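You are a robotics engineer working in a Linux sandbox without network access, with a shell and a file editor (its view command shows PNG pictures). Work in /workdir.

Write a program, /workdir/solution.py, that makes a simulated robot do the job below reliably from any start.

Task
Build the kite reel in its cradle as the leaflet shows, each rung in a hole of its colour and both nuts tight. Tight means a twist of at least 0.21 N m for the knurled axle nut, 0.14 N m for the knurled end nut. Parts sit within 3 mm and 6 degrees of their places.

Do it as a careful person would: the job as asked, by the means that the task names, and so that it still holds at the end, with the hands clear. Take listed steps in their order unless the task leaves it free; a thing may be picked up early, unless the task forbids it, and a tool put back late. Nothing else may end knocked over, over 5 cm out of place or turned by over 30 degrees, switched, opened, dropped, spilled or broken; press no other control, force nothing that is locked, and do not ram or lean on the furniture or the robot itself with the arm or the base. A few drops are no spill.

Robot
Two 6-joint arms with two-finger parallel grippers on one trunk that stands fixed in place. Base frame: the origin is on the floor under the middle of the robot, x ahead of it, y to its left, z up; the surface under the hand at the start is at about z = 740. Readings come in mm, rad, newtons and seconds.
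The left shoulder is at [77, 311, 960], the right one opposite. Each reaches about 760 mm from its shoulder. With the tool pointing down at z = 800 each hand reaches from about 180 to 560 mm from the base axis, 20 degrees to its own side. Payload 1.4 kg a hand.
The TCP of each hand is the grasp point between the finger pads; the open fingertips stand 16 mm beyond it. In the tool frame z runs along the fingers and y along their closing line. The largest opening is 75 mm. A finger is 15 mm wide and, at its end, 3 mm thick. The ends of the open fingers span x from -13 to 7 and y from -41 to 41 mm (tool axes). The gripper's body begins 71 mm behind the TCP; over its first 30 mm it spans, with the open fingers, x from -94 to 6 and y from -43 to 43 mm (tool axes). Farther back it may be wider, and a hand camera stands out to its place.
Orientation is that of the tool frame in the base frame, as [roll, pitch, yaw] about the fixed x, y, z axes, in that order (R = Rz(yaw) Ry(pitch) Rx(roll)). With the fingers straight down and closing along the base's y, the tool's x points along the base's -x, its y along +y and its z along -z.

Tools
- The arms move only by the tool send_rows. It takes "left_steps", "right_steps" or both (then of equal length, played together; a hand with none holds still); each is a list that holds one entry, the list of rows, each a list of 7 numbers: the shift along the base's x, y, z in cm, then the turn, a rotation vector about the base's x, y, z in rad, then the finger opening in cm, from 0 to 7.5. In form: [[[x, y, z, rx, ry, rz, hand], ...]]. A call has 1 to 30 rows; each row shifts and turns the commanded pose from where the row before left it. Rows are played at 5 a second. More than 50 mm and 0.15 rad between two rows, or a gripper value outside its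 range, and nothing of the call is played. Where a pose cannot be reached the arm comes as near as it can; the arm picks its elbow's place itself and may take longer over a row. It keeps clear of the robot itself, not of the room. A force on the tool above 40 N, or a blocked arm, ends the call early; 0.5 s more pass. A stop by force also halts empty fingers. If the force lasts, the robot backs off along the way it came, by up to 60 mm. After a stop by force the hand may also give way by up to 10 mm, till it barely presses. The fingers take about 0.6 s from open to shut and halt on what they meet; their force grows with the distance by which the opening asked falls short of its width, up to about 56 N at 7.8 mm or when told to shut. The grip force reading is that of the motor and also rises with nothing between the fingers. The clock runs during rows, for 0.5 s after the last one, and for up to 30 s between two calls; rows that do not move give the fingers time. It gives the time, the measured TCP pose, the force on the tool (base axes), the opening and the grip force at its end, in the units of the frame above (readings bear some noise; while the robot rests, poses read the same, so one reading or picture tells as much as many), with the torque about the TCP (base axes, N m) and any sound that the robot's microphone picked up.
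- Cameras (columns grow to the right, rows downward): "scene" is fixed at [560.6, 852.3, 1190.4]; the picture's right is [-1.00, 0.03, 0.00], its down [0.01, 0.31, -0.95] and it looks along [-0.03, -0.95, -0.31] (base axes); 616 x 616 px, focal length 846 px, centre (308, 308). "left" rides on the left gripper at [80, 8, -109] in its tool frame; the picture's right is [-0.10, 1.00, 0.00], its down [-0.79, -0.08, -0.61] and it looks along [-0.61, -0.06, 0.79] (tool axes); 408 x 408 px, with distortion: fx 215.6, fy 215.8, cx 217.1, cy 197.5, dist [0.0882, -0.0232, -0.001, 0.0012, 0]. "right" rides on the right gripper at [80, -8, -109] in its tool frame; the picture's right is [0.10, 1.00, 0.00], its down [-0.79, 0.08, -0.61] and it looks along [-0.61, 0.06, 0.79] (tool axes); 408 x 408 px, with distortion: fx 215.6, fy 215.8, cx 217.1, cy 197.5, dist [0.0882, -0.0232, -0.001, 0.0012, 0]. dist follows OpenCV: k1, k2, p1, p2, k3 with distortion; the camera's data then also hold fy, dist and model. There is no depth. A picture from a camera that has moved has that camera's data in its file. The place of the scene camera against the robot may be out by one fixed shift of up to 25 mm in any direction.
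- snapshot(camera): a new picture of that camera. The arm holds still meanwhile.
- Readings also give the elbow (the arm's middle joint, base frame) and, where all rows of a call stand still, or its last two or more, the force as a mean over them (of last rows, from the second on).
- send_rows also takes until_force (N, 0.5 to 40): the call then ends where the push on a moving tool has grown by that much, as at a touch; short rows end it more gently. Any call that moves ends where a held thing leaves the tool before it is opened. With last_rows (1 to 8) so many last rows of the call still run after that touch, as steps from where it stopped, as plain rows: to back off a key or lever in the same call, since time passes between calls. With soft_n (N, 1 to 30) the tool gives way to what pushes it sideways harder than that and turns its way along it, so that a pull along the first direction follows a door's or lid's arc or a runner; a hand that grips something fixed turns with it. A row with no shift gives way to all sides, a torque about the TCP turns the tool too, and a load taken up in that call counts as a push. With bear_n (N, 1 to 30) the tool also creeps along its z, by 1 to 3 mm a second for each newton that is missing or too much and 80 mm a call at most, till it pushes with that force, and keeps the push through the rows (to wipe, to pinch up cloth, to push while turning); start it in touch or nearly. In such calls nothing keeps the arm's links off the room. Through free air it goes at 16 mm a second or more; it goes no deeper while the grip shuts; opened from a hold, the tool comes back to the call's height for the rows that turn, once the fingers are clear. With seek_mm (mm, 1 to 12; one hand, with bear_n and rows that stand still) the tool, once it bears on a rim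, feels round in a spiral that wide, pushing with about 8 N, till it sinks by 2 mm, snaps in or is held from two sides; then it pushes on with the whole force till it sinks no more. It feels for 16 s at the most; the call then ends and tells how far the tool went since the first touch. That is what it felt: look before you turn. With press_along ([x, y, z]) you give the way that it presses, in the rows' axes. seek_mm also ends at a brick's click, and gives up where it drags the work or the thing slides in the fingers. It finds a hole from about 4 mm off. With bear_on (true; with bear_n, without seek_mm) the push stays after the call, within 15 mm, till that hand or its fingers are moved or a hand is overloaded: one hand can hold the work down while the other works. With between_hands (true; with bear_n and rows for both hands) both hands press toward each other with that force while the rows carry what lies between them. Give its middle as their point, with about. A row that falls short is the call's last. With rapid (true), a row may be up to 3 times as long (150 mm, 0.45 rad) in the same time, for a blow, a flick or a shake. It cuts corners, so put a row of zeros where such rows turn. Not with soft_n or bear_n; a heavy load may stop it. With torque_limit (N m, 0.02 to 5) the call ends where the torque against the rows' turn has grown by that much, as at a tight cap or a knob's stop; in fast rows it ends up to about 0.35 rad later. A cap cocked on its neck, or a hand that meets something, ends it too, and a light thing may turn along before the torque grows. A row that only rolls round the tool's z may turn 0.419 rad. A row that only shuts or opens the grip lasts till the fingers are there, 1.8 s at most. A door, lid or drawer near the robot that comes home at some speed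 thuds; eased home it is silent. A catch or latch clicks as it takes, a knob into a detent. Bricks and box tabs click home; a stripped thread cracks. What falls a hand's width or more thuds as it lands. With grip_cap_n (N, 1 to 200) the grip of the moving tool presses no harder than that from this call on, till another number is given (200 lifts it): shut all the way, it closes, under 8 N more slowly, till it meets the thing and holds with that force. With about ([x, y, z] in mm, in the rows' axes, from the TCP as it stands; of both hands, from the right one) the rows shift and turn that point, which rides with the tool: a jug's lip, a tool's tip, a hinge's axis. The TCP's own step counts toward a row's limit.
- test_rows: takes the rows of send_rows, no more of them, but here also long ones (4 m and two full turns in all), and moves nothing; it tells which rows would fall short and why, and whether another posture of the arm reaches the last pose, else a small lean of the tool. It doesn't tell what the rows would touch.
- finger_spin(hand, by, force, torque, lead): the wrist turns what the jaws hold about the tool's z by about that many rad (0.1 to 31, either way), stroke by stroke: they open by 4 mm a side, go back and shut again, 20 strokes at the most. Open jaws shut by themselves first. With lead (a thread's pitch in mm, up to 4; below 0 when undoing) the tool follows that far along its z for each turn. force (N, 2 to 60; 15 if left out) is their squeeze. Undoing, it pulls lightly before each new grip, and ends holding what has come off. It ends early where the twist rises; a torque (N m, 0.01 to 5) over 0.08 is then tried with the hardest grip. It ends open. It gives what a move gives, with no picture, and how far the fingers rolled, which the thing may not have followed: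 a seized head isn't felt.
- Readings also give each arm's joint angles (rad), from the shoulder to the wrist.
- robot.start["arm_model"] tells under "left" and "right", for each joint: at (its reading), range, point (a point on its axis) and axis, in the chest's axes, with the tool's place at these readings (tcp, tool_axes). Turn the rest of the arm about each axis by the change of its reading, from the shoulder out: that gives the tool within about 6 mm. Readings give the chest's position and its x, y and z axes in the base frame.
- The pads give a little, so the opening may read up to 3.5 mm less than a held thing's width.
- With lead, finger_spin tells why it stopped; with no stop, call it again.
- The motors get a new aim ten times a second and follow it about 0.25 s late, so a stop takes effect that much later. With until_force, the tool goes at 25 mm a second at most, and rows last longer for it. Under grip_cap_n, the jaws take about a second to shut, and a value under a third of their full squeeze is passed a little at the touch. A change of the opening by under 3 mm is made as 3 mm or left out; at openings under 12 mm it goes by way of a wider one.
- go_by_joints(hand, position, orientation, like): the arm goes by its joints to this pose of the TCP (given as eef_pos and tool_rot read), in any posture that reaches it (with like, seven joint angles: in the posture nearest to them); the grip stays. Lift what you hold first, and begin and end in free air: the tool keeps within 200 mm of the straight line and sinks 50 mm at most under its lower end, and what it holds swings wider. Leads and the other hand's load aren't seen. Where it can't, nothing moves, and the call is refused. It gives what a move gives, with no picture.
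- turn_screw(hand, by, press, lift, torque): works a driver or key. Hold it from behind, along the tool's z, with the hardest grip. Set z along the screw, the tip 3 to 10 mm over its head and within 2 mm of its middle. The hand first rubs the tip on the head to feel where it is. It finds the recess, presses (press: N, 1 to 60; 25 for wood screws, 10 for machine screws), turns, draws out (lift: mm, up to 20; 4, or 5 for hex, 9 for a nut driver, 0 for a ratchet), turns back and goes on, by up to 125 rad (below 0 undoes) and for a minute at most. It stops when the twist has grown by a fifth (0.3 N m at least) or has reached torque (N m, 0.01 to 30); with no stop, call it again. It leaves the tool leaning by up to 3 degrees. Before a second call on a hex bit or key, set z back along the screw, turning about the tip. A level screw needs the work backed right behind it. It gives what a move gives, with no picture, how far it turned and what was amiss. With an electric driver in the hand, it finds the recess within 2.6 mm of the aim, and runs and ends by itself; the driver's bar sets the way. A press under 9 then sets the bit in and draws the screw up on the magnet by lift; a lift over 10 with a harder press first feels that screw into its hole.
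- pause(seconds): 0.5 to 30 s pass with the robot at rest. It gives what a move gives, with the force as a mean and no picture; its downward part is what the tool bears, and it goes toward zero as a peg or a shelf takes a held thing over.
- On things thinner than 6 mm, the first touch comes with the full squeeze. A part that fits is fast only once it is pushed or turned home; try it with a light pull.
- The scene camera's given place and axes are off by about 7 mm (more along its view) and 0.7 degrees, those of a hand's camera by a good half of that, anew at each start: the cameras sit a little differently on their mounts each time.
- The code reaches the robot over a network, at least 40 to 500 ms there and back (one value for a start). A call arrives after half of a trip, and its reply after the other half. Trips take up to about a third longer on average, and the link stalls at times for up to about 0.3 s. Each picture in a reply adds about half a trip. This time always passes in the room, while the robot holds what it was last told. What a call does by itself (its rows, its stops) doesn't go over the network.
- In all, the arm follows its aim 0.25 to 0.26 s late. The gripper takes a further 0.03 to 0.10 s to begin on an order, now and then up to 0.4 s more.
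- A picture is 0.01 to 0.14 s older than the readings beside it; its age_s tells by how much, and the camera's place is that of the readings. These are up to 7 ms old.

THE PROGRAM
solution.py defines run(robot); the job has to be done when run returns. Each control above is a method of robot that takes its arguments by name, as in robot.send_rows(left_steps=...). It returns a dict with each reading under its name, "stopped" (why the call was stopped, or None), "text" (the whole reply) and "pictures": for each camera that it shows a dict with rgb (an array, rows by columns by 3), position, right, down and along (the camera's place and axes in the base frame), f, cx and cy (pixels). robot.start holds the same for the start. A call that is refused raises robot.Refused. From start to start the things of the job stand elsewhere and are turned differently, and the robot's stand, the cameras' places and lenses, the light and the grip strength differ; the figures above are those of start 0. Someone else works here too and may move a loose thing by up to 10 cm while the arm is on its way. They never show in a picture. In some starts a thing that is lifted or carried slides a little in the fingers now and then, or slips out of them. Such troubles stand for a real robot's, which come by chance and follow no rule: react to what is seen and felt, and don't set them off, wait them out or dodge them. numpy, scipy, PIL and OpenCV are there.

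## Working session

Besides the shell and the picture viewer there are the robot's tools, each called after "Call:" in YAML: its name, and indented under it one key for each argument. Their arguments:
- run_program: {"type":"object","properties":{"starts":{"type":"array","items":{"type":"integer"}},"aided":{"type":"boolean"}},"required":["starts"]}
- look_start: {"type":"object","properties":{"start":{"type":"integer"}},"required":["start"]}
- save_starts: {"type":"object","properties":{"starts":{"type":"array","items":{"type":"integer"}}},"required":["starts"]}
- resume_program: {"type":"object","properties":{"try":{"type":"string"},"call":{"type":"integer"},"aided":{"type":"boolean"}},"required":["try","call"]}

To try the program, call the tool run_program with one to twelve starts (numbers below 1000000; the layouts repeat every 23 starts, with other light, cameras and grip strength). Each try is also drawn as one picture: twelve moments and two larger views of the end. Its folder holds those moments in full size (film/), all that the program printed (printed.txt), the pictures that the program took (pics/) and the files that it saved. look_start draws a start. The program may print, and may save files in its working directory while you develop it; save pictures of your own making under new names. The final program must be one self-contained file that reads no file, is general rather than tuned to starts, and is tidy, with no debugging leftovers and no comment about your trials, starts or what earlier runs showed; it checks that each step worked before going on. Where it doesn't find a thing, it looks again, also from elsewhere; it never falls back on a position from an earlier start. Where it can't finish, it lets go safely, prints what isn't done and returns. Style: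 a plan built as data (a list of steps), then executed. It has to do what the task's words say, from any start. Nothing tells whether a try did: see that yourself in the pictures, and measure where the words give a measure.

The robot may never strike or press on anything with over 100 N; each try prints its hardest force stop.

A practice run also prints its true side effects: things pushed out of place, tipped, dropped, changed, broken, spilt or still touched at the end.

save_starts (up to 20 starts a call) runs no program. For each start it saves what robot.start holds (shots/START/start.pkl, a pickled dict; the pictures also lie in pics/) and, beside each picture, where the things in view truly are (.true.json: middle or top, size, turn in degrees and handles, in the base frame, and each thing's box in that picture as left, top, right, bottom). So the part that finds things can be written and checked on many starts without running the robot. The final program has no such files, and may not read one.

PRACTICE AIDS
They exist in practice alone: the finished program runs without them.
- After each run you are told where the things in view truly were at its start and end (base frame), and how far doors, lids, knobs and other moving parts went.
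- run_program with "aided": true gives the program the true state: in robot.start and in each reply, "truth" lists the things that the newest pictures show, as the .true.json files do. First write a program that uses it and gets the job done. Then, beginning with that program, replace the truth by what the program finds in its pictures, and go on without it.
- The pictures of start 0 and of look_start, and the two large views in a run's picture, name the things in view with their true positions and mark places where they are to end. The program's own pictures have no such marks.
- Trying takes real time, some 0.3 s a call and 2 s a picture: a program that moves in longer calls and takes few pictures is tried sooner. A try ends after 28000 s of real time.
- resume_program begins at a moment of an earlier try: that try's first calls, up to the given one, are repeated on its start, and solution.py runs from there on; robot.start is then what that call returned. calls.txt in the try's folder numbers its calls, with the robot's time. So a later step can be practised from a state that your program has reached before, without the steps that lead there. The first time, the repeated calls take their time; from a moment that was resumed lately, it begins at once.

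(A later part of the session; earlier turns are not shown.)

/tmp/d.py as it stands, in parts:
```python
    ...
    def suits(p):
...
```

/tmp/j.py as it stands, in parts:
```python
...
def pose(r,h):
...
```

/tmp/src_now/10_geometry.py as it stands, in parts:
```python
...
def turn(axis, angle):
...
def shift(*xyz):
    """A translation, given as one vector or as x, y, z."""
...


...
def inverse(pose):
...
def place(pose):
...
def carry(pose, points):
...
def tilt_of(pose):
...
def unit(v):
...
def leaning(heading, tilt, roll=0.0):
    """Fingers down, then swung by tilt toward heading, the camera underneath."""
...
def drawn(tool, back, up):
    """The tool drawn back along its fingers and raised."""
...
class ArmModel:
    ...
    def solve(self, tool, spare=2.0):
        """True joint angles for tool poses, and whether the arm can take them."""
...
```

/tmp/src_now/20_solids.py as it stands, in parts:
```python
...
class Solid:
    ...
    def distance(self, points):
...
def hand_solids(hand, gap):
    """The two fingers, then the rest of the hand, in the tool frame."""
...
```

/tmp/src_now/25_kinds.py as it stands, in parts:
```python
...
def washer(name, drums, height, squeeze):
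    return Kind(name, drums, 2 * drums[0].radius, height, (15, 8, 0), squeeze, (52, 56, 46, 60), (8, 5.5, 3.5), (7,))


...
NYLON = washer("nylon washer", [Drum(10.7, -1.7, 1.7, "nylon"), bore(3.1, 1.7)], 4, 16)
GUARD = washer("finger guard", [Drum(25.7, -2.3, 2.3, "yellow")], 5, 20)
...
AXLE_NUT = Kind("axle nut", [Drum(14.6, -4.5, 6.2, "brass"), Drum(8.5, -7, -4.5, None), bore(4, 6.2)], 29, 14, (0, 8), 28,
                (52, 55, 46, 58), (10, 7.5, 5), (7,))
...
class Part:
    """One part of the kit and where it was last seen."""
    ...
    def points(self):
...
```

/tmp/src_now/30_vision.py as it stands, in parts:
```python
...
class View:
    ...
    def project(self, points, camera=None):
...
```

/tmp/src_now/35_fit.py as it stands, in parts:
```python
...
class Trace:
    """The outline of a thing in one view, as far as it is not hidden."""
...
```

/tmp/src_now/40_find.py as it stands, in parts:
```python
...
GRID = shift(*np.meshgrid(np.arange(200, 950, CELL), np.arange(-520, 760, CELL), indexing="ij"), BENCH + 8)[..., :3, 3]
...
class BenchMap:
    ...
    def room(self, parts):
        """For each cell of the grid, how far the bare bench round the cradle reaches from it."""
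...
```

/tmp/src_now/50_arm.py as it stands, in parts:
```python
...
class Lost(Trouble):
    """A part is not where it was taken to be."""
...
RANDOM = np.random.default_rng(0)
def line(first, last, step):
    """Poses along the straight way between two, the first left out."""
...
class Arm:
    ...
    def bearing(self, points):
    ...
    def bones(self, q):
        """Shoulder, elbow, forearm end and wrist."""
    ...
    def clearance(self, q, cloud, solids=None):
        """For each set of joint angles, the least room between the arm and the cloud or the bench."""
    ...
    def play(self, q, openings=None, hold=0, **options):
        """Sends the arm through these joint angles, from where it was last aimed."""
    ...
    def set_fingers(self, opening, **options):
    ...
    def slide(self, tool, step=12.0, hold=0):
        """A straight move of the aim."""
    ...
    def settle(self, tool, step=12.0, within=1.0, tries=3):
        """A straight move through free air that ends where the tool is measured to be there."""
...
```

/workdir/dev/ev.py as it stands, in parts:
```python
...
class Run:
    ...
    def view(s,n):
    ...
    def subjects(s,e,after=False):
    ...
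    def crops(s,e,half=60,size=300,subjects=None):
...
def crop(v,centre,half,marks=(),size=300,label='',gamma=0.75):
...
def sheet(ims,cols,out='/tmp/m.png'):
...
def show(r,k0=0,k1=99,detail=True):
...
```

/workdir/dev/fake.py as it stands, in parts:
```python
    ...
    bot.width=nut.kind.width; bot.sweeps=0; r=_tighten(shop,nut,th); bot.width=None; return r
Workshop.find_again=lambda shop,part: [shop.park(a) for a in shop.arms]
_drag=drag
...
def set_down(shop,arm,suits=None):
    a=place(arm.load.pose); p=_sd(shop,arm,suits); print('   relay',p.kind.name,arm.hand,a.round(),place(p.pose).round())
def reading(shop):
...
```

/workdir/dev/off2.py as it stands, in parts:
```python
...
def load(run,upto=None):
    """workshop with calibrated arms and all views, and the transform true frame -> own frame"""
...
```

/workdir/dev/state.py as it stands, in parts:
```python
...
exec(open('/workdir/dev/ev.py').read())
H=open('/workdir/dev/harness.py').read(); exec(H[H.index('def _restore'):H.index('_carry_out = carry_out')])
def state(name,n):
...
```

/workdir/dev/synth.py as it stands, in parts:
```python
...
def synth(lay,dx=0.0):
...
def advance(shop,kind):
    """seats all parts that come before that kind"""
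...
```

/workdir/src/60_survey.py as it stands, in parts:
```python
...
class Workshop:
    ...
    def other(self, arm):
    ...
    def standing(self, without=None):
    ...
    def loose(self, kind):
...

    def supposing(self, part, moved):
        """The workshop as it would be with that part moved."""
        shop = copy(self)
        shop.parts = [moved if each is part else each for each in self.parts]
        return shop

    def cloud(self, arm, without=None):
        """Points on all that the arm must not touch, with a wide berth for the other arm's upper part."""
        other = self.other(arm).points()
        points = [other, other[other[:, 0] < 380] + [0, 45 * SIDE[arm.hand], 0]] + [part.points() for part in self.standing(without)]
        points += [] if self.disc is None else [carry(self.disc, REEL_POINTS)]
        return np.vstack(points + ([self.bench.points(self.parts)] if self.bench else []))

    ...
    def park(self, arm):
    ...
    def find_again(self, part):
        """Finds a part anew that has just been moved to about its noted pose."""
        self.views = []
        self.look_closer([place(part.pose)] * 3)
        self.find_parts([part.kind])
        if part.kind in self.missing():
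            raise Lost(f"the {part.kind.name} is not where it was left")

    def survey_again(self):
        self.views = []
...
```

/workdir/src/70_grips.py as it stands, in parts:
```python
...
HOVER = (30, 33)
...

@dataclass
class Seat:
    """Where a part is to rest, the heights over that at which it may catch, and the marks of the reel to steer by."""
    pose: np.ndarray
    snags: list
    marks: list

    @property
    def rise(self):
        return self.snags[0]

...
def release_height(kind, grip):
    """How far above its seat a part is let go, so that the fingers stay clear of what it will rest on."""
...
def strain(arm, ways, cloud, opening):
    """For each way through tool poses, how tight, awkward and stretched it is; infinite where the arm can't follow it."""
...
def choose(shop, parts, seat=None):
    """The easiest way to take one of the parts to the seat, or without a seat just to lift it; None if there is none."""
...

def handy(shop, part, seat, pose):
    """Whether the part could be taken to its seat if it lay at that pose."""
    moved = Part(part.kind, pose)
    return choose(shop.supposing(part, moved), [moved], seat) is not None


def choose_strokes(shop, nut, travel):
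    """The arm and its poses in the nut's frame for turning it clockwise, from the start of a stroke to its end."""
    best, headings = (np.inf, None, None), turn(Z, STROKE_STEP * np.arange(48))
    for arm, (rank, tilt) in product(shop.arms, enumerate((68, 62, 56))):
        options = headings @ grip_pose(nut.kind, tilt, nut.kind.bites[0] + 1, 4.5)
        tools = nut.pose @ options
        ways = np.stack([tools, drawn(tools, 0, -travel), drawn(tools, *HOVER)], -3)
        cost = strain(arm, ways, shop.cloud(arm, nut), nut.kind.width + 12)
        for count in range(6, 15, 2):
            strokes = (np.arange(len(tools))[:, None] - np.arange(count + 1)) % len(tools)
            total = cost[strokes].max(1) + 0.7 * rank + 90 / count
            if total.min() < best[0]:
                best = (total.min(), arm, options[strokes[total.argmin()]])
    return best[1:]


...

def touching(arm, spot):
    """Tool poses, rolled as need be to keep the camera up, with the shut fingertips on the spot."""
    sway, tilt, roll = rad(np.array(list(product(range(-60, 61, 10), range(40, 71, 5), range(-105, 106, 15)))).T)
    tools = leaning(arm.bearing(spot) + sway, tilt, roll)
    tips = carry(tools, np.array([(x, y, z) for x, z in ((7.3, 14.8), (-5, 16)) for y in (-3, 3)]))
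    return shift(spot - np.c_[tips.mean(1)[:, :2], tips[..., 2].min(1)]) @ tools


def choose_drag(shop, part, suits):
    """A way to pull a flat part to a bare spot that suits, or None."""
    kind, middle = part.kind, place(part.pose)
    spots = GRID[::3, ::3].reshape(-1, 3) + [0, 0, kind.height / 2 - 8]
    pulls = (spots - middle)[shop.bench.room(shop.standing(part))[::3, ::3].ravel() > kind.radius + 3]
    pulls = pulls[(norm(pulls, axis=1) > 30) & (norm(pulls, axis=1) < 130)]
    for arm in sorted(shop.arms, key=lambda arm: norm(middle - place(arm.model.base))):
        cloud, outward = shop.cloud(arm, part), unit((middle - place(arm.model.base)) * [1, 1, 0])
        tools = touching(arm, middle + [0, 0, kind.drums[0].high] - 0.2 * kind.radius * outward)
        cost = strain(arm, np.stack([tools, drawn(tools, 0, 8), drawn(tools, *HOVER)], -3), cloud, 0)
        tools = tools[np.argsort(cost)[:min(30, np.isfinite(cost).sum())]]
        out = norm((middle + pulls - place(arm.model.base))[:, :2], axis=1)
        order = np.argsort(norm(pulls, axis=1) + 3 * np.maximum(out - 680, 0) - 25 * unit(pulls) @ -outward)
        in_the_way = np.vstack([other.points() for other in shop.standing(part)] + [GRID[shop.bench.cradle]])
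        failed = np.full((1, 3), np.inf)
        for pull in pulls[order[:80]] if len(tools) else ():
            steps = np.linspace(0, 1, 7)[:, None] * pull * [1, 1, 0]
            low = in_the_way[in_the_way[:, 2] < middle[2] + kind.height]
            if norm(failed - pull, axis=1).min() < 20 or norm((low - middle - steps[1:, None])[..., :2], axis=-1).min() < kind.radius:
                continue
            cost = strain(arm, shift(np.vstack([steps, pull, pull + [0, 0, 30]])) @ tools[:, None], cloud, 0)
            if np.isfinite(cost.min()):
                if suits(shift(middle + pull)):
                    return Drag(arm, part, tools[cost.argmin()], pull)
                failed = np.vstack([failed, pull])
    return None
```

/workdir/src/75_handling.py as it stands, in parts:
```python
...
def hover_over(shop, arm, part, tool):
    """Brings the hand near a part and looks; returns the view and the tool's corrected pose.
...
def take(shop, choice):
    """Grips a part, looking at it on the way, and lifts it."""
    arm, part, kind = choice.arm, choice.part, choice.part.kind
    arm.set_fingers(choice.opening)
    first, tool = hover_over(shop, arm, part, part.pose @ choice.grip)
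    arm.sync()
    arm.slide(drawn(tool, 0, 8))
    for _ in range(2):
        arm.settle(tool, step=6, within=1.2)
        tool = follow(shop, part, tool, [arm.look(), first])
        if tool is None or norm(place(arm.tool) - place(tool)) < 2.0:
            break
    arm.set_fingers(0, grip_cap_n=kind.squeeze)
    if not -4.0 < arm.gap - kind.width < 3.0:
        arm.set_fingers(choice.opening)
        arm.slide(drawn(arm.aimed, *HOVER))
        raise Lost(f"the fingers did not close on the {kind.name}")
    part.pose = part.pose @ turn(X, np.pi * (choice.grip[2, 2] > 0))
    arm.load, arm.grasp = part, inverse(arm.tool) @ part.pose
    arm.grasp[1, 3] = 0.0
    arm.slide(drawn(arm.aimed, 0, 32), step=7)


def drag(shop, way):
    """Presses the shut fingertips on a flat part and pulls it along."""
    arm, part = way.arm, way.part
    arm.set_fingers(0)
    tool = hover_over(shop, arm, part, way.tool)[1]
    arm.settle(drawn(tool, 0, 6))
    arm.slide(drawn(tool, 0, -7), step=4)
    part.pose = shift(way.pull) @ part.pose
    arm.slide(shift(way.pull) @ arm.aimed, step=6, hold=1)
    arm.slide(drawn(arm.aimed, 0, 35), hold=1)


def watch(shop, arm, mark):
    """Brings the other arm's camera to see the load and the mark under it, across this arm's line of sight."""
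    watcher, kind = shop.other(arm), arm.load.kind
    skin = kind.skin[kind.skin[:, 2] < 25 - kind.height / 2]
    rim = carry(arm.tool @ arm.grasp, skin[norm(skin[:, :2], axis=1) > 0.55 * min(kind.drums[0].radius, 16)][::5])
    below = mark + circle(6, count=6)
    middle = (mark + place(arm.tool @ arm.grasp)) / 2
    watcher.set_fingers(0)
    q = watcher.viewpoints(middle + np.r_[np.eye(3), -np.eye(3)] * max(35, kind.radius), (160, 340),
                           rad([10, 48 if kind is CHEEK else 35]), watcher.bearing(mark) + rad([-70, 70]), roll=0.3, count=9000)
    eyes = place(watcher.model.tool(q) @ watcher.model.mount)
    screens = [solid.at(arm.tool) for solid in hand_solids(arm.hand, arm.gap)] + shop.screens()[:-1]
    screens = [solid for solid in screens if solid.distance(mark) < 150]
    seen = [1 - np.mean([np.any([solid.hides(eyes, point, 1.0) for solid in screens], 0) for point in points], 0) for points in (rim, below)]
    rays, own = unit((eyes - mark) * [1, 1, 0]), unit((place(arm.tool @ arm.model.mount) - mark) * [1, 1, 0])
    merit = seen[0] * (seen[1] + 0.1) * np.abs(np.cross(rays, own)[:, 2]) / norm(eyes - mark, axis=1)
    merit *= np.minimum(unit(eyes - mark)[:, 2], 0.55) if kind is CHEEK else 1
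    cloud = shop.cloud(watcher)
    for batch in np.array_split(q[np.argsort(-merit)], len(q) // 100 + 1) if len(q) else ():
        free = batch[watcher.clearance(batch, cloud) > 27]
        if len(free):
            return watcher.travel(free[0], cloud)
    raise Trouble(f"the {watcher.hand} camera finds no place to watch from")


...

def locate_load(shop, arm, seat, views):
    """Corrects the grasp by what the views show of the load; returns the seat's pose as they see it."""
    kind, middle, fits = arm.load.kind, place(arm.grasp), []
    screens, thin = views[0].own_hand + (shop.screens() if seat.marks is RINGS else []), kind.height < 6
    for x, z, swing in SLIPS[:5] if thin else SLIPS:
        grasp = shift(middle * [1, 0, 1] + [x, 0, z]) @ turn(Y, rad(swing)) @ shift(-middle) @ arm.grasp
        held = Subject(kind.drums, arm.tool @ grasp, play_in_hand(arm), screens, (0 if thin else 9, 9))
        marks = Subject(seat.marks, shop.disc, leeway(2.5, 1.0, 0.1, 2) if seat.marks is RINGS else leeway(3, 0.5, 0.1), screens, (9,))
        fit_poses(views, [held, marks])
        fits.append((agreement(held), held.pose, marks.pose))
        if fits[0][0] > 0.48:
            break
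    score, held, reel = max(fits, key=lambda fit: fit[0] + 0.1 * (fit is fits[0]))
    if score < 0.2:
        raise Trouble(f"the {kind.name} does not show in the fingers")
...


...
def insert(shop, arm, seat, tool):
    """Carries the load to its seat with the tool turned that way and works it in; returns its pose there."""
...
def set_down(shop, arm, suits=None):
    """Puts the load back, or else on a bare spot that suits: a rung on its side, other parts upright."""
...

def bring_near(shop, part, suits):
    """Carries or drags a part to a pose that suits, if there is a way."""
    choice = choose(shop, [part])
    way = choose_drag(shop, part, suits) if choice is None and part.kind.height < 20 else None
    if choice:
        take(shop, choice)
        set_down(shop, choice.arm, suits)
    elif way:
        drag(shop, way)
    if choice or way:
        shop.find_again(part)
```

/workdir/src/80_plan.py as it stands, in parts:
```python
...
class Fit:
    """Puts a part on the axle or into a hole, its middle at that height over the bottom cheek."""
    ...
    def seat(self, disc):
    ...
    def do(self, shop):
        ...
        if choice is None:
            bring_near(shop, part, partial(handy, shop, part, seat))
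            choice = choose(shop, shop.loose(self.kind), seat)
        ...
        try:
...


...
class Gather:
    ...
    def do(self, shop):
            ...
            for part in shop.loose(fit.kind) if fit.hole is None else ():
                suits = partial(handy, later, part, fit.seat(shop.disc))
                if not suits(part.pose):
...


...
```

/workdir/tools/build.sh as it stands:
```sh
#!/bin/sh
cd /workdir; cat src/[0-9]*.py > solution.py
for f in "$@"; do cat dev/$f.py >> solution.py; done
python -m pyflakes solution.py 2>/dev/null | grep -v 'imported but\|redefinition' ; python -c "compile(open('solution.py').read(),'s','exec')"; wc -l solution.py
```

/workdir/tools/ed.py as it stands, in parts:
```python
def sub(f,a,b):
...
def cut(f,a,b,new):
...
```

```bash
cd /workdir; cat > /tmp/e.py <<'E'
import sys; sys.path.insert(0,'/workdir/tools')
from ed import *
f='/workdir/src/70_grips.py'
cut(f,'def handy(','def choose_strokes(','''def handy(shop, kind, seat, pose):
    """Whether a part of that kind could be taken to the seat if it lay at that pose."""
    part, later = Part(kind, pose), copy(shop)
    later.parts = [other for other in shop.parts if other.fitted or other.kind is not kind] + [part]
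    return choose(later, [part], seat) is not None


''')
sub(f,'def choose_drag(shop, part, suits):\n    """A way to pull a flat part to a bare spot that suits, or None."""','def choose_drag(shop, part):\n    """A way to pull a flat part to a bare spot from which it can be lifted, or None."""')
sub(f,'if suits(shift(middle + pull)):','if handy(shop, kind, None, shift(middle + pull)):')
f='/workdir/src/60_survey.py'
cut(f,'    def supposing(','    def cloud(','')
sub(f,'''            raise Lost(f"the {part.kind.name} is not where it was left")
''','''            raise Lost(f"the {part.kind.name} is not where it was left")
        return min(self.loose(part.kind), key=lambda found: norm(place(found.pose) - place(part.pose)))
''')
f='/workdir/src/75_handling.py'
cut(f,'def bring_near(',None,'''def bring_near(shop, part, suits):
    """Carries a part to a pose that suits, if there is a way; a flat one that no hand can lift is dragged first."""
    way = choose_drag(shop, part) if part.kind.height < 20 and choose(shop, [part]) is None else None
    if way:
        drag(shop, way)
        part = shop.find_again(part)
    choice = None if suits(part.pose) else choose(shop, [part])
    if choice:
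        take(shop, choice)
        shop.find_again(set_down(shop, choice.arm, suits))
''')
sub(f,'''    """Grips a part, looking at it on the way, and lifts it."""
    arm, part, kind = choice.arm, choice.part, choice.part.kind
    arm.set_fingers(choice.opening)
    first, tool = hover_over(shop, arm, part, part.pose @ choice.grip)
''','''    """Grips a part, looking at it on the way, and lifts it. A thin one is pinched with the fingertips on its bed."""
    arm, part, kind = choice.arm, choice.part, choice.part.kind
    sink = 2.5 * (kind.height < 6 and not release_height(kind, choice.grip))
    arm.set_fingers(choice.opening)
    first, tool = hover_over(shop, arm, part, part.pose @ choice.grip)
    tool = drawn(tool, 0, -sink)
''')
sub('/workdir/src/25_kinds.py','(8, 5.5, 3.5), (7,))','(8, 5.5, height - 2), (7,))')
f='/workdir/src/80_plan.py'
sub(f,'partial(handy, shop, part, seat)','partial(handy, shop, self.kind, seat)')
sub(f,'partial(handy, later, part, fit.seat(shop.disc))','partial(handy, later, fit.kind, fit.seat(shop.disc))')
f='/workdir/dev/fake.py'
sub(f,'Workshop.find_again=lambda shop,part: [shop.park(a) for a in shop.arms]','Workshop.find_again=lambda shop,part: ([shop.park(a) for a in shop.arms],part)[1]')
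sub(f,"place(p.pose).round())","place(p.pose).round()); return p")
E
python /tmp/e.py; sh tools/build.sh;  (timeout 550 python dev/fake.py '[-1,13]' 2 20 14,-10 & timeout 550 python dev/fake.py '[-1,11,13]' 17 18,-10; wait)
```

```text
2050 solution.py
17 -1:0 11:!no arm can bring the axle nut to its place 13:!no arm can bring the finger guard to its place total 0 s 0 calls 0 pics cpu 36
   relay finger guard left [679.  62. 757.] [476. -76. 742.]
18,-10 -1:12 11:24 13:23 total 133 s 59 calls 14 pics cpu 22
   relay rubber sleeve right [750. -96. 775.] [ 620. -232.  775.]
   drag finger guard left [-73.  -5. -14.]
   relay finger guard left [680.  56. 742.] [572.  32. 742.]
2 -1:12 13:44 total 134 s 56 calls 11 pics cpu 71
20 -1:0 13:!no arm can bring the finger guard to its place total 0 s 0 calls 0 pics cpu 25
   drag finger guard left [-67. -29. -14.]
   relay finger guard left [704. 128. 742.] [644. 152. 742.]
14,-10 -1:6 13:35 total 97 s 41 calls 9 pics cpu 8
```

```bash
cd /workdir; cat > /tmp/d.py <<'E'
exec(open('/workdir/dev/synth.py').read())
for lay,kind in [(20,GUARD),(17,GUARD)]:
    shop=synth(lay); part,seat=advance(shop,kind); middle=place(part.pose); arm=shop.arms[1]
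    spots = GRID[::3, ::3].reshape(-1, 3) + [0, 0, kind.height / 2 - 8]
    pulls = (spots - middle)[shop.bench.room(shop.standing(part))[::3, ::3].ravel() > kind.radius + 3]
    pulls = pulls[(norm(pulls, axis=1) > 30) & (norm(pulls, axis=1) < 150)&(pulls[:,0]<-20)][::3]
    cloud, outward = shop.cloud(arm, part), unit((middle - place(arm.model.base)) * [1, 1, 0])
    tools = touching(arm, middle + [0, 0, kind.drums[0].high] - 0.2 * kind.radius * outward)
    G=np.array(list(product(range(-60, 61, 10), range(40, 71, 5), range(-105, 106, 15))))
    cost = strain(arm, np.stack([tools, drawn(tools, 0, 8), drawn(tools, *HOVER)], -3), cloud, 0); o=np.argsort(cost)[:np.isfinite(cost).sum()]; tools=tools[o]; G=G[o]
    print(lay,middle,G[:12].tolist())
    for pull in pulls:
        steps = np.linspace(0, 1, 7)[:, None] * pull * [1, 1, 0]
        c1=strain(arm, shift(steps) @ tools[:, None], cloud, 0); c2=strain(arm, shift(np.array([pull,pull+[0,0,30]])) @ tools[:, None], cloud, 0)
        print(pull,'r %.0f'%norm((middle+pull-place(arm.model.base))[:2]),np.isfinite(c1).sum(),np.isfinite(c2).sum(),np.isfinite(c1+c2).sum(),G[(c1+c2).argmin()],handy(shop,kind,None,shift(middle+pull)))
E
python /tmp/d.py
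```

```text
20 [795. 166. 757.] [[-10, 70, 60], [0, 70, 75], [0, 70, 60], [-10, 60, 105], [-10, 65, 60], [0, 65, 75], [0, 60, 105], [-10, 65, 45], [-10, 55, 105], [-10, 60, 90], [0, 70, -60], [-10, 65, 75]]
[-139.   -38.   -14.5] r 620 6 0 0 [-10  70  60] True
[-139.    -2.   -14.5] r 611 12 0 0 [-10  70  60] True
[-139.    34.   -14.5] r 604 9 0 0 [-10  70  60] True
[-127.   -26.   -14.5] r 629 8 0 0 [-10  70  60] True
[-127.    10.   -14.5] r 621 10 0 0 [-10  70  60] True
[-127.    46.   -14.5] r 614 3 0 0 [-10  70  60] True
[-115.   -38.   -14.5] r 643 6 0 0 [-10  70  60] True
[-115.    -2.   -14.5] r 635 13 0 0 [-10  70  60] True
[-115.    34.   -14.5] r 628 8 0 0 [-10  70  60] True
[-115.    70.   -14.5] r 623 0 0 0 [-10  70  60] True
[-103.   -38.   -14.5] r 655 4 0 0 [-10  70  60] True
[-103.    -2.   -14.5] r 646 12 0 0 [-10  70  60] True
[-103.    34.   -14.5] r 640 7 0 0 [-10  70  60] True
[-103.    70.   -14.5] r 635 0 0 0 [-10  70  60] True
[-103.   106.   -14.5] r 633 0 0 0 [-10  70  60] True
[-91.  -14.  -14.5] r 661 9 0 0 [-10  70  60] True
[-91.   22.  -14.5] r 654 8 0 0 [-10  70  60] True
[-91.   58.  -14.5] r 648 0 0 0 [-10  70  60] True
[-79.  -38.  -14.5] r 678 8 2 2 [-30  60  75] True
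[-79.   -2.  -14.5] r 670 17 1 1 [-20  60  60] True
[-67.  -38.  -14.5] r 690 10 5 5 [-20  60  75] False
[ -55.  -110.   -14.5] r 722 0 0 0 [-10  70  60] False
[-55.  -74.  -14.5] r 711 0 0 0 [-10  70  60] False
[ -43.  -110.   -14.5] r 734 0 0 0 [-10  70  60] False
[-43.  -74.  -14.5] r 723 0 0 0 [-10  70  60] False
[ -31.  -122.   -14.5] r 749 0 0 0 [-10  70  60] False
[-31.  -86.  -14.5] r 738 0 0 0 [-10  70  60] False
17 [751.  50. 757.] [[-20, 65, 45], [0, 65, -45], [-20, 60, 45], [-10, 60, 45], [-10, 65, 45], [0, 60, -45], [0, 55, -90], [10, 60, -30], [0, 65, 30], [10, 65, -45], [0, 65, -60], [-20, 70, 45]]
[-143.    18.   -14.5] r 595 0 0 0 [-20  65  45] True
[-131.    30.   -14.5] r 602 0 1 0 [-20  65  45] True
[-131.    66.   -14.5] r 589 0 0 0 [-20  65  45] True
[-119.    42.   -14.5] r 609 0 3 0 [-20  65  45] True
[-119.    78.   -14.5] r 597 0 1 0 [-20  65  45] True
[-107.    42.   -14.5] r 620 0 4 0 [-20  65  45] True
[-95.   18.  -14.5] r 640 0 3 0 [-20  65  45] False
[-83.  -18.  -14.5] r 664 1 1 1 [-10  60 -75] False
[-71.  -30.  -14.5] r 680 0 0 0 [-20  65  45] False
```

```bash
cd /workdir; cat > /tmp/e.py <<'E'
import sys; sys.path.insert(0,'/workdir/tools')
from ed import *
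f='/workdir/src/70_grips.py'
cut(f,'@dataclass\nclass Drag:','def touching(','''@dataclass
class Drag:
    """A way to pull a flat part along under the shut fingertips: the tool's poses and how far the part goes."""
    arm: Arm
    part: Part
    tools: np.ndarray
    pull: np.ndarray


''')
cut(f,'def choose_drag(',None,'''def pulling(arm, tools, spot, pull):
    """The ways that take each tool from the spot along the pull, level and growing more or less upright."""
    share, facing = np.linspace(0, 1, 8), turn(Z, arm.bearing(spot))
    swings = facing @ turn(Y, np.outer(rad([0, 10, 20]), share)) @ inverse(facing)
    moves = shift(spot + np.outer(share, pull * [1, 1, 0])) @ swings @ shift(-spot)
    return (moves[:, None] @ tools[:, None]).reshape(-1, len(share), 4, 4)


def choose_drag(shop, part):
    """A way to pull a flat part to a bare spot from which it can be lifted, or None."""
    kind, middle = part.kind, place(part.pose)
    spots = GRID[::3, ::3].reshape(-1, 3) + [0, 0, kind.height / 2 - 8]
    pulls = (spots - middle)[shop.bench.room(shop.standing(part))[::3, ::3].ravel() > kind.radius + 3]
    pulls = pulls[(norm(pulls, axis=1) > 30) & (norm(pulls, axis=1) < 150)]
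    in_the_way = np.vstack([other.points() for other in shop.standing(part)] + [GRID[shop.bench.cradle]])
    in_the_way = in_the_way[in_the_way[:, 2] < middle[2] + kind.height] - middle
    for arm in sorted(shop.arms, key=lambda arm: norm(middle - place(arm.model.base))):
        cloud, away = shop.cloud(arm, part), (middle - place(arm.model.base)) * [1, 1, 0]
        spot = middle + [0, 0, kind.drums[0].high] - 0.2 * kind.radius * unit(away)
        tools = touching(arm, spot)
        cost = strain(arm, np.stack([tools, drawn(tools, 0, 8), drawn(tools, *HOVER)], -3), cloud, 0)
        tools = tools[np.argsort(cost)[:min(50, np.isfinite(cost).sum())]]
        remote = norm(pulls, axis=1) + 3 * np.maximum(norm(away + pulls, axis=1) - 650, 0)
        while len(tools) and np.isfinite(remote).any():
            pull = pulls[remote.argmin()]
            remote[norm(pulls - pull, axis=1) < 20] = np.inf
            if norm((in_the_way - np.linspace(0.2, 1, 9)[:, None, None] * pull)[..., :2], axis=-1).min() < kind.radius:
                continue
            ways = pulling(arm, tools, spot, pull)
            cost = strain(arm, np.concatenate([drawn(ways[:, -1:], 0, pull[2]), ways, drawn(ways[:, -1:], 0, 25)], 1), cloud, 0)
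            if np.isfinite(cost.min()) and handy(shop, kind, None, shift(middle + pull)):
                return Drag(arm, part, shift(0, 0, np.linspace(0, pull[2], ways.shape[1])) @ ways[cost.argmin()], pull)
    return None
''')
f='/workdir/src/75_handling.py'
cut(f,'    tool = hover_over(shop, arm, part, way.tool)[1]','def watch(','''    tools = hover_over(shop, arm, part, way.tools[0])[1] @ inverse(way.tools[0]) @ way.tools
    arm.settle(drawn(tools[0], 0, 6))
    part.pose = shift(way.pull) @ part.pose
    poses = [arm.aimed, *drawn(tools, 0, -7)]
    arm.play(arm.model.solve(np.vstack([line(a, b, 7) for a, b in zip(poses, poses[1:])]))[0], hold=1)
    arm.slide(drawn(arm.aimed, 0, 35), hold=1)


''')
sub('/workdir/dev/harness.py','tool=w.tool,','tools=w.tools,')
E
python /tmp/e.py; sh tools/build.sh;  (timeout 550 python dev/fake.py '[-1,13]' 2 20 14,-10 20,-10 2,-10 & timeout 550 python dev/fake.py '[-1,11,13]' 17 17,15 5,-10; wait)
```

```text
2057 solution.py
   drag finger guard left [-85.  19. -14.]
   relay finger guard left [668.  80. 742.] [428. 200. 742.]
   relay rubber sleeve right [750. -96. 775.] [ 620. -232.  775.]
2 -1:29 13:25 total 135 s 54 calls 11 pics cpu 48
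   drag finger guard left [-143.   18.  -14.]
   relay finger guard left [608.  68. 742.] [464. -28. 742.]
17 -1:0 11:!no arm can bring the axle nut to its place 13:41 total 102 s 41 calls 9 pics cpu 52
   drag finger guard left [-91.  22. -14.]
20 -1:5 13:23 total 72 s 28 calls 7 pics cpu 13
17,15 -1:0 11:!no arm can bring the axle nut to its place 13:23 total 51 s 23 calls 6 pics cpu 11
   drag finger guard left [-91.  -5. -14.]
14,-10 -1:5 13:23 total 71 s 28 calls 7 pics cpu 13
   relay finger guard left [625.  96. 757.] [620. 296. 742.]
5,-10 -1:12 11:24 13:24 total 129 s 60 calls 14 pics cpu 21
   drag finger guard left [-103.   34.  -14.]
20,-10 -1:0 13:28 total 73 s 28 calls 7 pics cpu 12
   drag finger guard left [-85.  43. -14.]
   relay finger guard left [668. 104. 742.] [440. 224. 742.]
   relay rubber sleeve right [750. -96. 775.] [ 620. -232.  775.]
2,-10 -1:29 13:25 total 134 s 54 calls 11 pics cpu 15
```

```bash
cd /workdir; cat > /tmp/d.py <<'E'
exec(open('/workdir/dev/synth.py').read())
for dx in (0,10):
    shop=synth(17,dx); part=shop.loose(AXLE_NUT)[0]; middle=place(part.pose); arm=shop.arms[0]; cloud=shop.cloud(arm,part)
    N=200000; sway,tilt,roll=RANDOM.uniform(-60,60,N),RANDOM.uniform(35,90,N),RANDOM.uniform(-125,125,N)
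    tools=leaning(arm.bearing(middle)+rad(sway),rad(tilt),rad(roll))
    tips = carry(tools, np.array([(x, y, z) for x, z in ((7.3, 14.8), (-5, 16)) for y in (-3, 3)]))
    spot=middle+[-5,-2,7]
    tools=shift(spot - np.c_[tips.mean(1)[:, :2], tips[..., 2].min(1)]) @ tools
    q,ok=arm.model.solve(tools); i=np.nonzero(ok)[0][:4000]
    S=hand_solids('right',0); c=arm.clearance(q[i],cloud,S); o=i[np.argsort(-c)[:6]]
    print(dx,ok.sum(),np.sort(c)[::-1][:6])
    for k in o:
        loc=carry(inverse(tools[k]),cloud); b=arm.bones(q[k])
        print(' ',round(sway[k]),round(tilt[k]),round(roll[k]),'solids',[('%.0f'%s.distance(loc).min()) for s in S],cloud[np.min([s.distance(loc) for s in S],0).argmin()],'wrist',b[3],b[2])
print([(p.kind.name,place(p.pose)) for p in shop.parts if 'rung' not in p.kind.name])
E
python /tmp/d.py
```

```text
0 49410 [-7.3 -7.4 -7.4 -7.6 -7.7 -8. ]
  24 65 -24 solids ['-7', '10', '-7', '8', '4', '5'] [ 664.9 -116.9  792.7] wrist [ 637.4 -160.2  874.2] [ 574.  -175.5  908.9]
  19 63 -30 solids ['-7', '5', '-7', '-5', '1', '4'] [ 694.5 -108.7  792.7] wrist [ 630.2 -142.4  877.9] [ 567.8 -159.6  913.6]
  18 63 -30 solids ['-7', '4', '-7', '-6', '1', '3'] [ 695.  -100.   792.7] wrist [ 628.7 -142.2  876.5] [ 566.  -159.6  911.5]
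  3 63 16 solids ['-3', '-5', '-2', '-4', '-8', '-6'] [ 605.2 -114.8  752.7] wrist [ 631.4 -137.3  881.9] [ 568.4 -155.2  916.1]
  13 63 -10 solids ['-6', '1', '-1', '1', '-8', '-5'] [ 633.  -173.9  752.7] wrist [ 634.3 -140.9  882.8] [ 571.6 -158.3  917.9]
  18 65 -26 solids ['-8', '5', '-8', '-4', '-1', '-1'] [ 667.2 -108.6  792.7] wrist [ 627.7 -145.9  873.2] [ 563.8 -163.2  906.1]
10 60835 [-3.9 -4.  -4.2 -4.4 -4.5 -4.8]
  23 57 -40 solids ['-3', '17', '-4', '-3', '16', '22'] [ 664.9 -116.9  792.7] wrist [ 639.8 -140.6  888. ] [ 582.3 -156.6  931.5]
  24 57 -38 solids ['-3', '18', '-4', '-0', '16', '21'] [ 679.1 -117.   792.7] wrist [ 641.5 -144.5  887.6] [ 583.8 -160.2  931. ]
  26 63 -18 solids ['-3', '12', '-4', '15', '4', '4'] [ 679.1 -117.   792.7] wrist [ 646.7 -165.2  879.6] [ 584.6 -179.7  916.9]
  28 61 -29 solids ['-4', '18', '-4', '10', '8', '14'] [ 679.1 -117.   792.7] wrist [ 646.2 -161.5  881.7] [ 586.  -176.   922.1]
  28 60 -34 solids ['-4', '18', '-4', '6', '9', '17'] [ 679.1 -117.   792.7] wrist [ 644.  -157.3  882.4] [ 584.5 -172.1  923.7]
  24 61 -19 solids ['-5', '11', '-2', '11', '1', '4'] [ 694.5 -108.7  792.7] wrist [ 646.5 -156.1  885.5] [ 585.8 -171.2  925. ]
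[('top cheek', array([ 704., -313.,  752.])), ('hub tube', array([625.,  91., 765.])), ('steel washer', array([ 509., -265.,  757.])), ('finger guard', array([751.,  50., 757.])), ('rubber sleeve', array([622.,  26., 775.])), ('nylon washer', array([ 492., -364.,  757.])), ('axle nut', array([764., -73., 747.])), ('end nut', array([ 466., -179.,  749.]))]
```

```bash
cd /workdir; cat > dev/x2.py <<'E'
guard = shop.loose(GUARD)[0]
way = choose_drag(shop, guard)
print('way', way and (way.arm.hand, way.pull))
if way:
    drag(shop, way); was = place(guard.pose); guard = shop.find_again(guard); print('dragged', was.round(1), place(guard.pose).round(1), np.degrees(tilt_of(guard.pose)))
ny = shop.loose(NYLON)[0]; c = choose(shop, [ny]); take(shop, c)
p = set_down(shop, c.arm, partial(handy, shop, NYLON, Fit(NYLON, 167.3).seat(shop.disc))); was = place(p.pose)
p = shop.find_again(p); print('relayed', was.round(1), place(p.pose).round(1))
E
echo '{"resume":"024_start59","from":13,"exec":"/workdir/dev/x2.py"}' > dev/cfg.json; ls runs | tail -14; python - <<'E'
import pickle
ck=pickle.load(open('/workdir/runs/024_start59/ckpt.pkl','rb')); print({k:v[0] for k,v in ck.items()})
E
sh tools/build.sh harness
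```

```text
023_start31
024_start39
024_start41
024_start44
024_start46
024_start47
024_start49
024_start51
024_start53
024_start56
024_start58
024_start59
024_start61
025_start49
{0: 65, 1: 105, 2: 135, 3: 163, 4: 196, 5: 225, 6: 256, 7: 290, 8: 318, 9: 347, 10: 391, 11: 424, 12: 456, 13: 514, 14: 544, 15: 576, 16: 605, 17: 683}
2155 solution.py
```

Call:
resume_program:
  try: "024_start59"
  call: 514
  aided: true

```text
start 59: the program ran to its end; ended at 1993 s after 346 calls; force stops 0; side effects: none; picture: runs/026_start59/film.png
truly, at the start (base frame, mm): red rung middle [477.0, 322.0, 782.0], turned -86.0 degrees; green rung middle [479.0, 280.0, 782.0], turned -86.0 degrees; red rung middle [484.0, 196.0, 782.0], turned -86.0 degrees; green rung middle [530.0, 241.0, 782.0], turned -86.0 degrees; red rung middle [527.0, 283.0, 782.0], turned -86.0 degrees; green rung middle [482.0, 238.0, 782.0], turned -86.0 degrees; red rung middle [532.0, 199.0, 782.0], turned -86.0 degrees; green rung middle [525.0, 325.0, 782.0], turned -86.0 degrees; top cheek middle [684.0, -212.0, 752.0], turned -150.0 degrees; hub tube middle [725.0, 129.0, 765.0], turned -41.0 degrees; steel washer middle [514.0, -166.0, 757.0], turned -98.0 degrees; finger guard middle [647.0, 202.0, 757.0], turned -96.0 degrees; rubber sleeve middle [737.0, 77.0, 775.0], turned 53.0 degrees; nylon washer middle [501.0, -265.0, 757.0], turned -98.0 degrees; knurled axle nut middle [421.0, -36.0, 747.0], turned 168.0 degrees; knurled end nut middle [389.0, -163.0, 749.0], turned 75.0 degrees
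truly, at the end (base frame, mm): red rung middle [569.0, 52.0, 817.0], turned -129.0 degrees; red rung middle [622.0, 0.0, 817.0], turned -61.0 degrees; green rung middle [533.0, -37.0, 817.0], turned -108.0 degrees; red rung middle [517.0, -1.0, 817.0], turned -104.0 degrees; green rung middle [606.0, -37.0, 817.0], turned -85.0 degrees; red rung middle [570.0, -52.0, 817.0], turned -113.0 degrees; green rung middle [532.0, 36.0, 817.0], turned -113.0 degrees; top cheek middle [570.0, 0.0, 853.0], turned -134.0 degrees; hub tube middle [569.0, 0.0, 817.0], turned -67.0 degrees; rubber sleeve middle [569.0, 0.0, 923.0], turned 43.0 degrees; nylon washer middle [569.0, 0.0, 960.0], turned -56.0 degrees; knurled end nut middle [569.0, 0.0, 973.0], turned 87.0 degrees; end cap middle [462.0, 414.0, 759.0], turned -90.0 degrees; end cap middle [462.0, 458.0, 759.0], turned -90.0 degrees; end cap middle [462.0, 502.0, 759.0], turned -90.0 degrees; spacer tube middle [518.0, 414.0, 778.0], turned -90.0 degrees
way ('left', array([ -1.04443226, -75.95799682, -15.        ]))
dragged [629.5 130.1 741.5] [630.5 166.8 750.4] 17.39463380021119
relayed [ 404. -244.  742.] [ 405.3 -244.8  742. ]
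Could not fit the nylon washer yet: the nylon washer is no longer where it was.
Could not fit the nylon washer yet: the fingers did not close on the nylon washer.
calls 860 cpu 18 last step 17
```

```bash
cd /workdir; cat > /tmp/d.py <<'E'
exec(open('/workdir/dev/state.py').read())
r=Run('026_start59'); r.ck[12]=r.ck[13]
r.ev.insert(0,dict(what='step',k=12,n=514,name='exp'))
show(r)
e=[e for e in r.ev if e['what']=='drag'][0]
for n in range(e['n0'],e['n']+1):
    nm,kw,rep=r.log[n]
    if nm=='send_rows' and 'left_steps' in kw:
        T=r.tool(n,'left'); print(n,len(kw['left_steps'][0]),carry(T,np.array([[7.3,0,14.8]]))[0],np.array(rep['left_force']))
print(carry(e['tools'],np.array([[7.3,0,14.8]]))[:,0])
F=[e for e in r.ev if e['what']=='fit' and e['fn']=='recheck' and e['subjects'][0]['name'] in('nylon washer','finger guard')]
sheet([r.crops(e,70,300)[0] for e in F],5)
for e in F: print(e['n'],e['subjects'][0]['name'],'%.2f'%e['subjects'][0]['score'],place(e['subjects'][0]['before']),place(e['subjects'][0]['pose']),place(r.tool(e['n'],r.vinfo[e['views'][0]]['hand'])))
E
python /tmp/d.py; python /tmp/t.py 026
```

```text
12@514 exp: R0.85(-1.5,1.8,-0.5) DRAG@520 R0.72(-4.8,-1.1,0.3) R0.76(-5.4,-1.3,-0.6) |r gap21.2| v-0.8 SET_DOWN@540
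13@547 finger guard: R0.85(-0.8,0.6,-1.3) R0.74(0.1,1.5,-2.7) R0.71(0.2,1.1,-3.0) |l gap51.2| L0.60/0.70 m4.1 t4/2 e(5.1,0.1,-2.9) L0.58/0.76 m0.3 t1/2 e(5.9,2.0,-2.5) v-0.3 W-0.3 HOME S0.45(0.4,0.0,-0.2) dz-0.7 t0
14@583 rubber sleeve: R0.77(-0.7,3.0,-2.9) R0.75(-1.0,2.9,-3.7) |l gap26.4| L0.78/0.63 m3.5 t0/0 e(2.3,2.6,-0.9) L0.82/0.61 m0.9 t1/0 e(2.7,2.6,-0.6) v-1.9 W-1.9 HOME S0.81(0.3,-0.4,0.2) dz0.2 t0
15@616 nylon washer: R0.00(-12.9,61.5,0.0) !!take@619:Lost('the nylon washer is no longer where it was') STOCK@648[] R0.47(-11.8,1.2,3.3) R0.71(-8.5,0.7,-0.8) R0.73(-6.0,-0.0,-1.4) !!take@659:Lost('the fingers did not close on the nylon washer') STOCK@687[] R0.61(-4.6,0.4,-0.4) R0.75(-4.9,0.1,-1.7) |r gap21.0| L0.75/0.74 m2.8 t1/1 e(-0.1,-2.5,-0.5) v15.4 v15.1 v13.9 W13.9 nothome L0.72/0.73 m1.3 t4/8 e(0.0,-3.2,-0.9) L0.64/0.73 m0.2 t2/5 e(-0.1,-2.4,-0.3) v13.5 v13.0 v11.9 W11.9 nothome L0.47/0.73 m0.5 t4/16 e(-0.7,-0.8,-1.4) L0.28/0.73 m1.2 t2/16 e(-1.6,-1.2,-5.4) L0.30/0.73 m0.8 t3/16 e(-0.0,-0.6,5.6) L0.21/0.73 m2.8 t1/16 e(-2.9,-2.2,-9.4) L0.48/0.73 m0.3 t4/16 e(-0.1,-0.4,-1.5) L0.47/0.72 m1.6 t1/13 e(0.7,-2.4,-1.7) L0.29/0.72 m1.2 t1/13 e(0.1,-2.7,-6.0) L0.29/0.70 m1.9 t1/13 e(0.9,-2.5,5.2) L0.25/0.72 m1.1 t5/13 e(-1.3,-3.6,-8.6) L0.46/0.71 m1.9 t0/13 e(1.1,-2.1,-1.6) v12.5 v13.1 v14.1 W14.1 nothome L0.43/0.75 m3.2 t1/16 e(-0.5,-1.7,-1.0) L0.24/0.74 m2.7 t2/16 e(-0.9,-1.9,-5.0) L0.34/0.74 m1.6 t1/16 e(-3.5,-4.1,3.5) L0.20/0.76 m1.4 t2/16 e(-2.1,-2.8,-9.9) L0.48/0.74 m3.7 t2/16 e(0.0,-1.3,-1.0) L0.43/0.72 m2.7 t2/17 e(-0.0,-1.5,-1.6) L0.30/0.74 m4.0 t0/17 e(-1.2,-2.6,-5.9) L0.35/0.73 m3.6 t2/17 e(-0.9,-2.6,3.2) L0.25/0.75 m4.5 t1/17 e(-1.7,-2.7,-9.2) L0.51/0.72 m2.6 t6/17 e(0.6,-1.1,-1.7) v12.4 v12.2 v13.8 W13.8 nothome L0.39/0.74 m0.8 t2/15 e(-0.4,-3.1,-1.5) L0.26/0.74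 m2.2 t1/15 e(-2.3,-4.5,-6.2) L0.33/0.74 m2.6 t1/15 e(-2.7,-4.9,2.2) L0.20/0.74 m2.3 t2/15 e(0.8,-2.0,-14.0) L0.45/0.74 m1.6 t4/15 e(0.8,-2.3,-1.9) v-0.4 W-0.4 L0.29/0.73 m1.1 t3/15 e(0.4,-2.4,-1.7) L0.00/0.69 m1.4 t1/15 e(-0.5,-2.8,-7.7) L0.27/0.72 m1.3 t8/15 e(0.9,-2.2,2.2) L0.00/0.70 m1.3 t1/15 e(-0.1,-2.3,-12.7) L0.30/0.73 m1.1 t3/15 e(0.9,-2.1,-1.8) HOME S0.57(1.9,-0.0,-2.7) dz-2.7 t1
16@775 end nut: R0.63(-1.3,2.7,-0.7) R0.62(-1.2,2.4,-1.3) |r gap26.8| L0.66/0.65 m2.4 t0/0 e(0.0,-2.3,0.3) v0.7 W0.7 L0.74/0.61 m0.4 t0/0 e(-1.0,-1.7,-1.1) HOME S0.67(1.4,1.1,-1.4) dz-1.4 t1
17@800 tighten the end nut: R0.53(-0.9,-1.4,-0.7) R0.44(-1.1,-1.4,0.7) TEXT@852[stopped in row 9 (right hand): the torque grew by the amount asked; the commanded pose is now the measured one] TEXT@854[stopped in row 3 (right hand): the torque grew by the amount asked; the commanded pose is now the measured one] TEXT@856[stopped in row 3 (right hand): the torque grew by the amount asked; the commanded pose is now the measured one] S0.54(0.9,-2.6,0.3) dz0.3 t1
516 17 [599.7 204.  811.6] [-0.3 -0.4  0.2]
518 6 [622.4 200.8 766.7] [-3.  -0.1  1.2]
519 17 [621.8 124.8 741. ] [-0.9 -0.3  0.9]
520 4 [621.7 125.2 774.7] [ 1.2  0.3 -1.2]
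[[624.9 199.8 761.9]
 [624.8 188.9 759.8]
 [624.6 178.1 757.6]
 [624.5 167.2 755.5]
 [624.3 156.4 753.4]
 [624.2 145.5 751.2]
 [624.  134.7 749.1]
 [623.9 123.8 746.9]]
517 finger guard 0.85 [633.  204.  757.5] [630.5 206.1 756.5] [590.7 211.7 823.2]
530 nylon washer 0.72 [ 489.  -265.6  757. ] [ 486.9 -265.6  757.3] [ 469.1 -269.9  824. ]
533 nylon washer 0.76 [ 486.9 -265.6  757.3] [ 486.3 -265.7  756.4] [ 483.2 -267.4  767.4]
550 finger guard 0.85 [630.5 166.8 750.4] [629.8 164.9 748.7] [615.8 185.3 823. ]
553 finger guard 0.74 [629.8 164.9 748.7] [630.6 165.7 747.3] [627.6 167.8 762.6]
555 finger guard 0.71 [630.6 165.7 747.3] [630.7 165.3 747. ] [627.  168.5 759.6]
619 nylon washer 0.00 [ 405.3 -244.8  742. ] [ 405.3 -244.8  742. ] [ 374.  -248.6  807.5]
651 nylon washer 0.47 [ 414.1 -304.2  750. ] [ 406.4 -305.1  745.3] [ 383.3 -304.9  810.4]
654 nylon washer 0.71 [ 406.4 -305.1  745.3] [ 409.6 -305.6  741.2] [ 399.9 -303.7  759.6]
656 nylon washer 0.73 [ 409.6 -305.6  741.2] [ 412.2 -306.3  740.6] [ 402.7 -307.3  759.3]
690 nylon washer 0.61 [ 415.5 -307.8  742. ] [ 413.5 -305.9  741.6] [ 385.8 -308.7  808.6]
693 nylon washer 0.75 [ 413.5 -305.9  741.6] [ 413.3 -306.2  740.3] [ 407.5 -306.7  753.5]
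start59 right True 23 104/104:0.04>0.08 f28 104/104:0.00>0.04 f28 ... 104/104:0.05>0.04 f27 | 104/104:-0.03>0.01 f28 | 104/104:0.00>0.06 f28 | 61/104S:-0.01>-0.14 f28 | 1/37S:0.00>-0.04 f38 | 1/37S:-0.05>-0.05 f38
```

View /tmp/m.png

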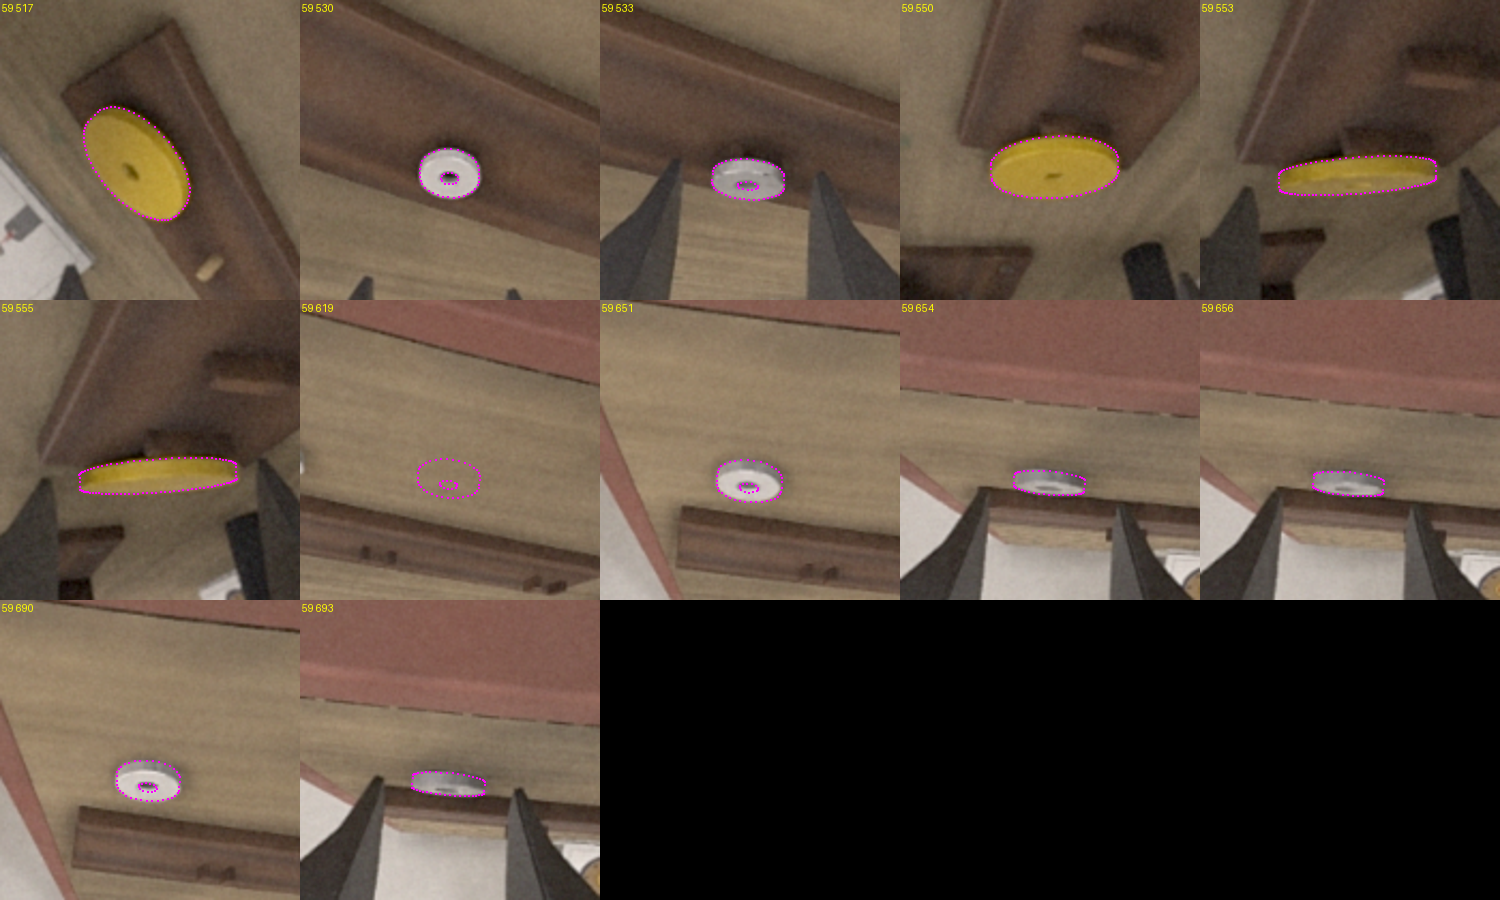

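```bash
cd /workdir; cat > /tmp/d.py <<'E'
exec(open('/workdir/dev/state.py').read())
ims=[]
for nm,ks in (('026_start59',[0,2,3]),('024_start39',[1])):
    r=Run(nm)
    F=[e for e in r.ev if e['what']=='fit' and e['fn']=='locate_load' and e['subjects'][0]['name']=='nylon washer']
    for k in ks:
        e=F[k]; S=r.subjects(e,True)
        for n in e['views']:
            v=r.view(n); marks=[(v.project(carry(u.pose,Trace(v,u.drums,u.pose,[*u.screens,*(b for o in S if o is not u for b in o.solids)]).points)),c) for u,c in zip(S,[(255,0,255),(0,255,255)])]
            ims.append(crop(v,v.project(place(S[0].pose)-[0,0,12]),34,marks if n==e['views'][0] else (),380,'%s %d'%(nm[9:],n)))
sheet(ims,4)
E
python /tmp/d.py
```

```text
(no output)
```

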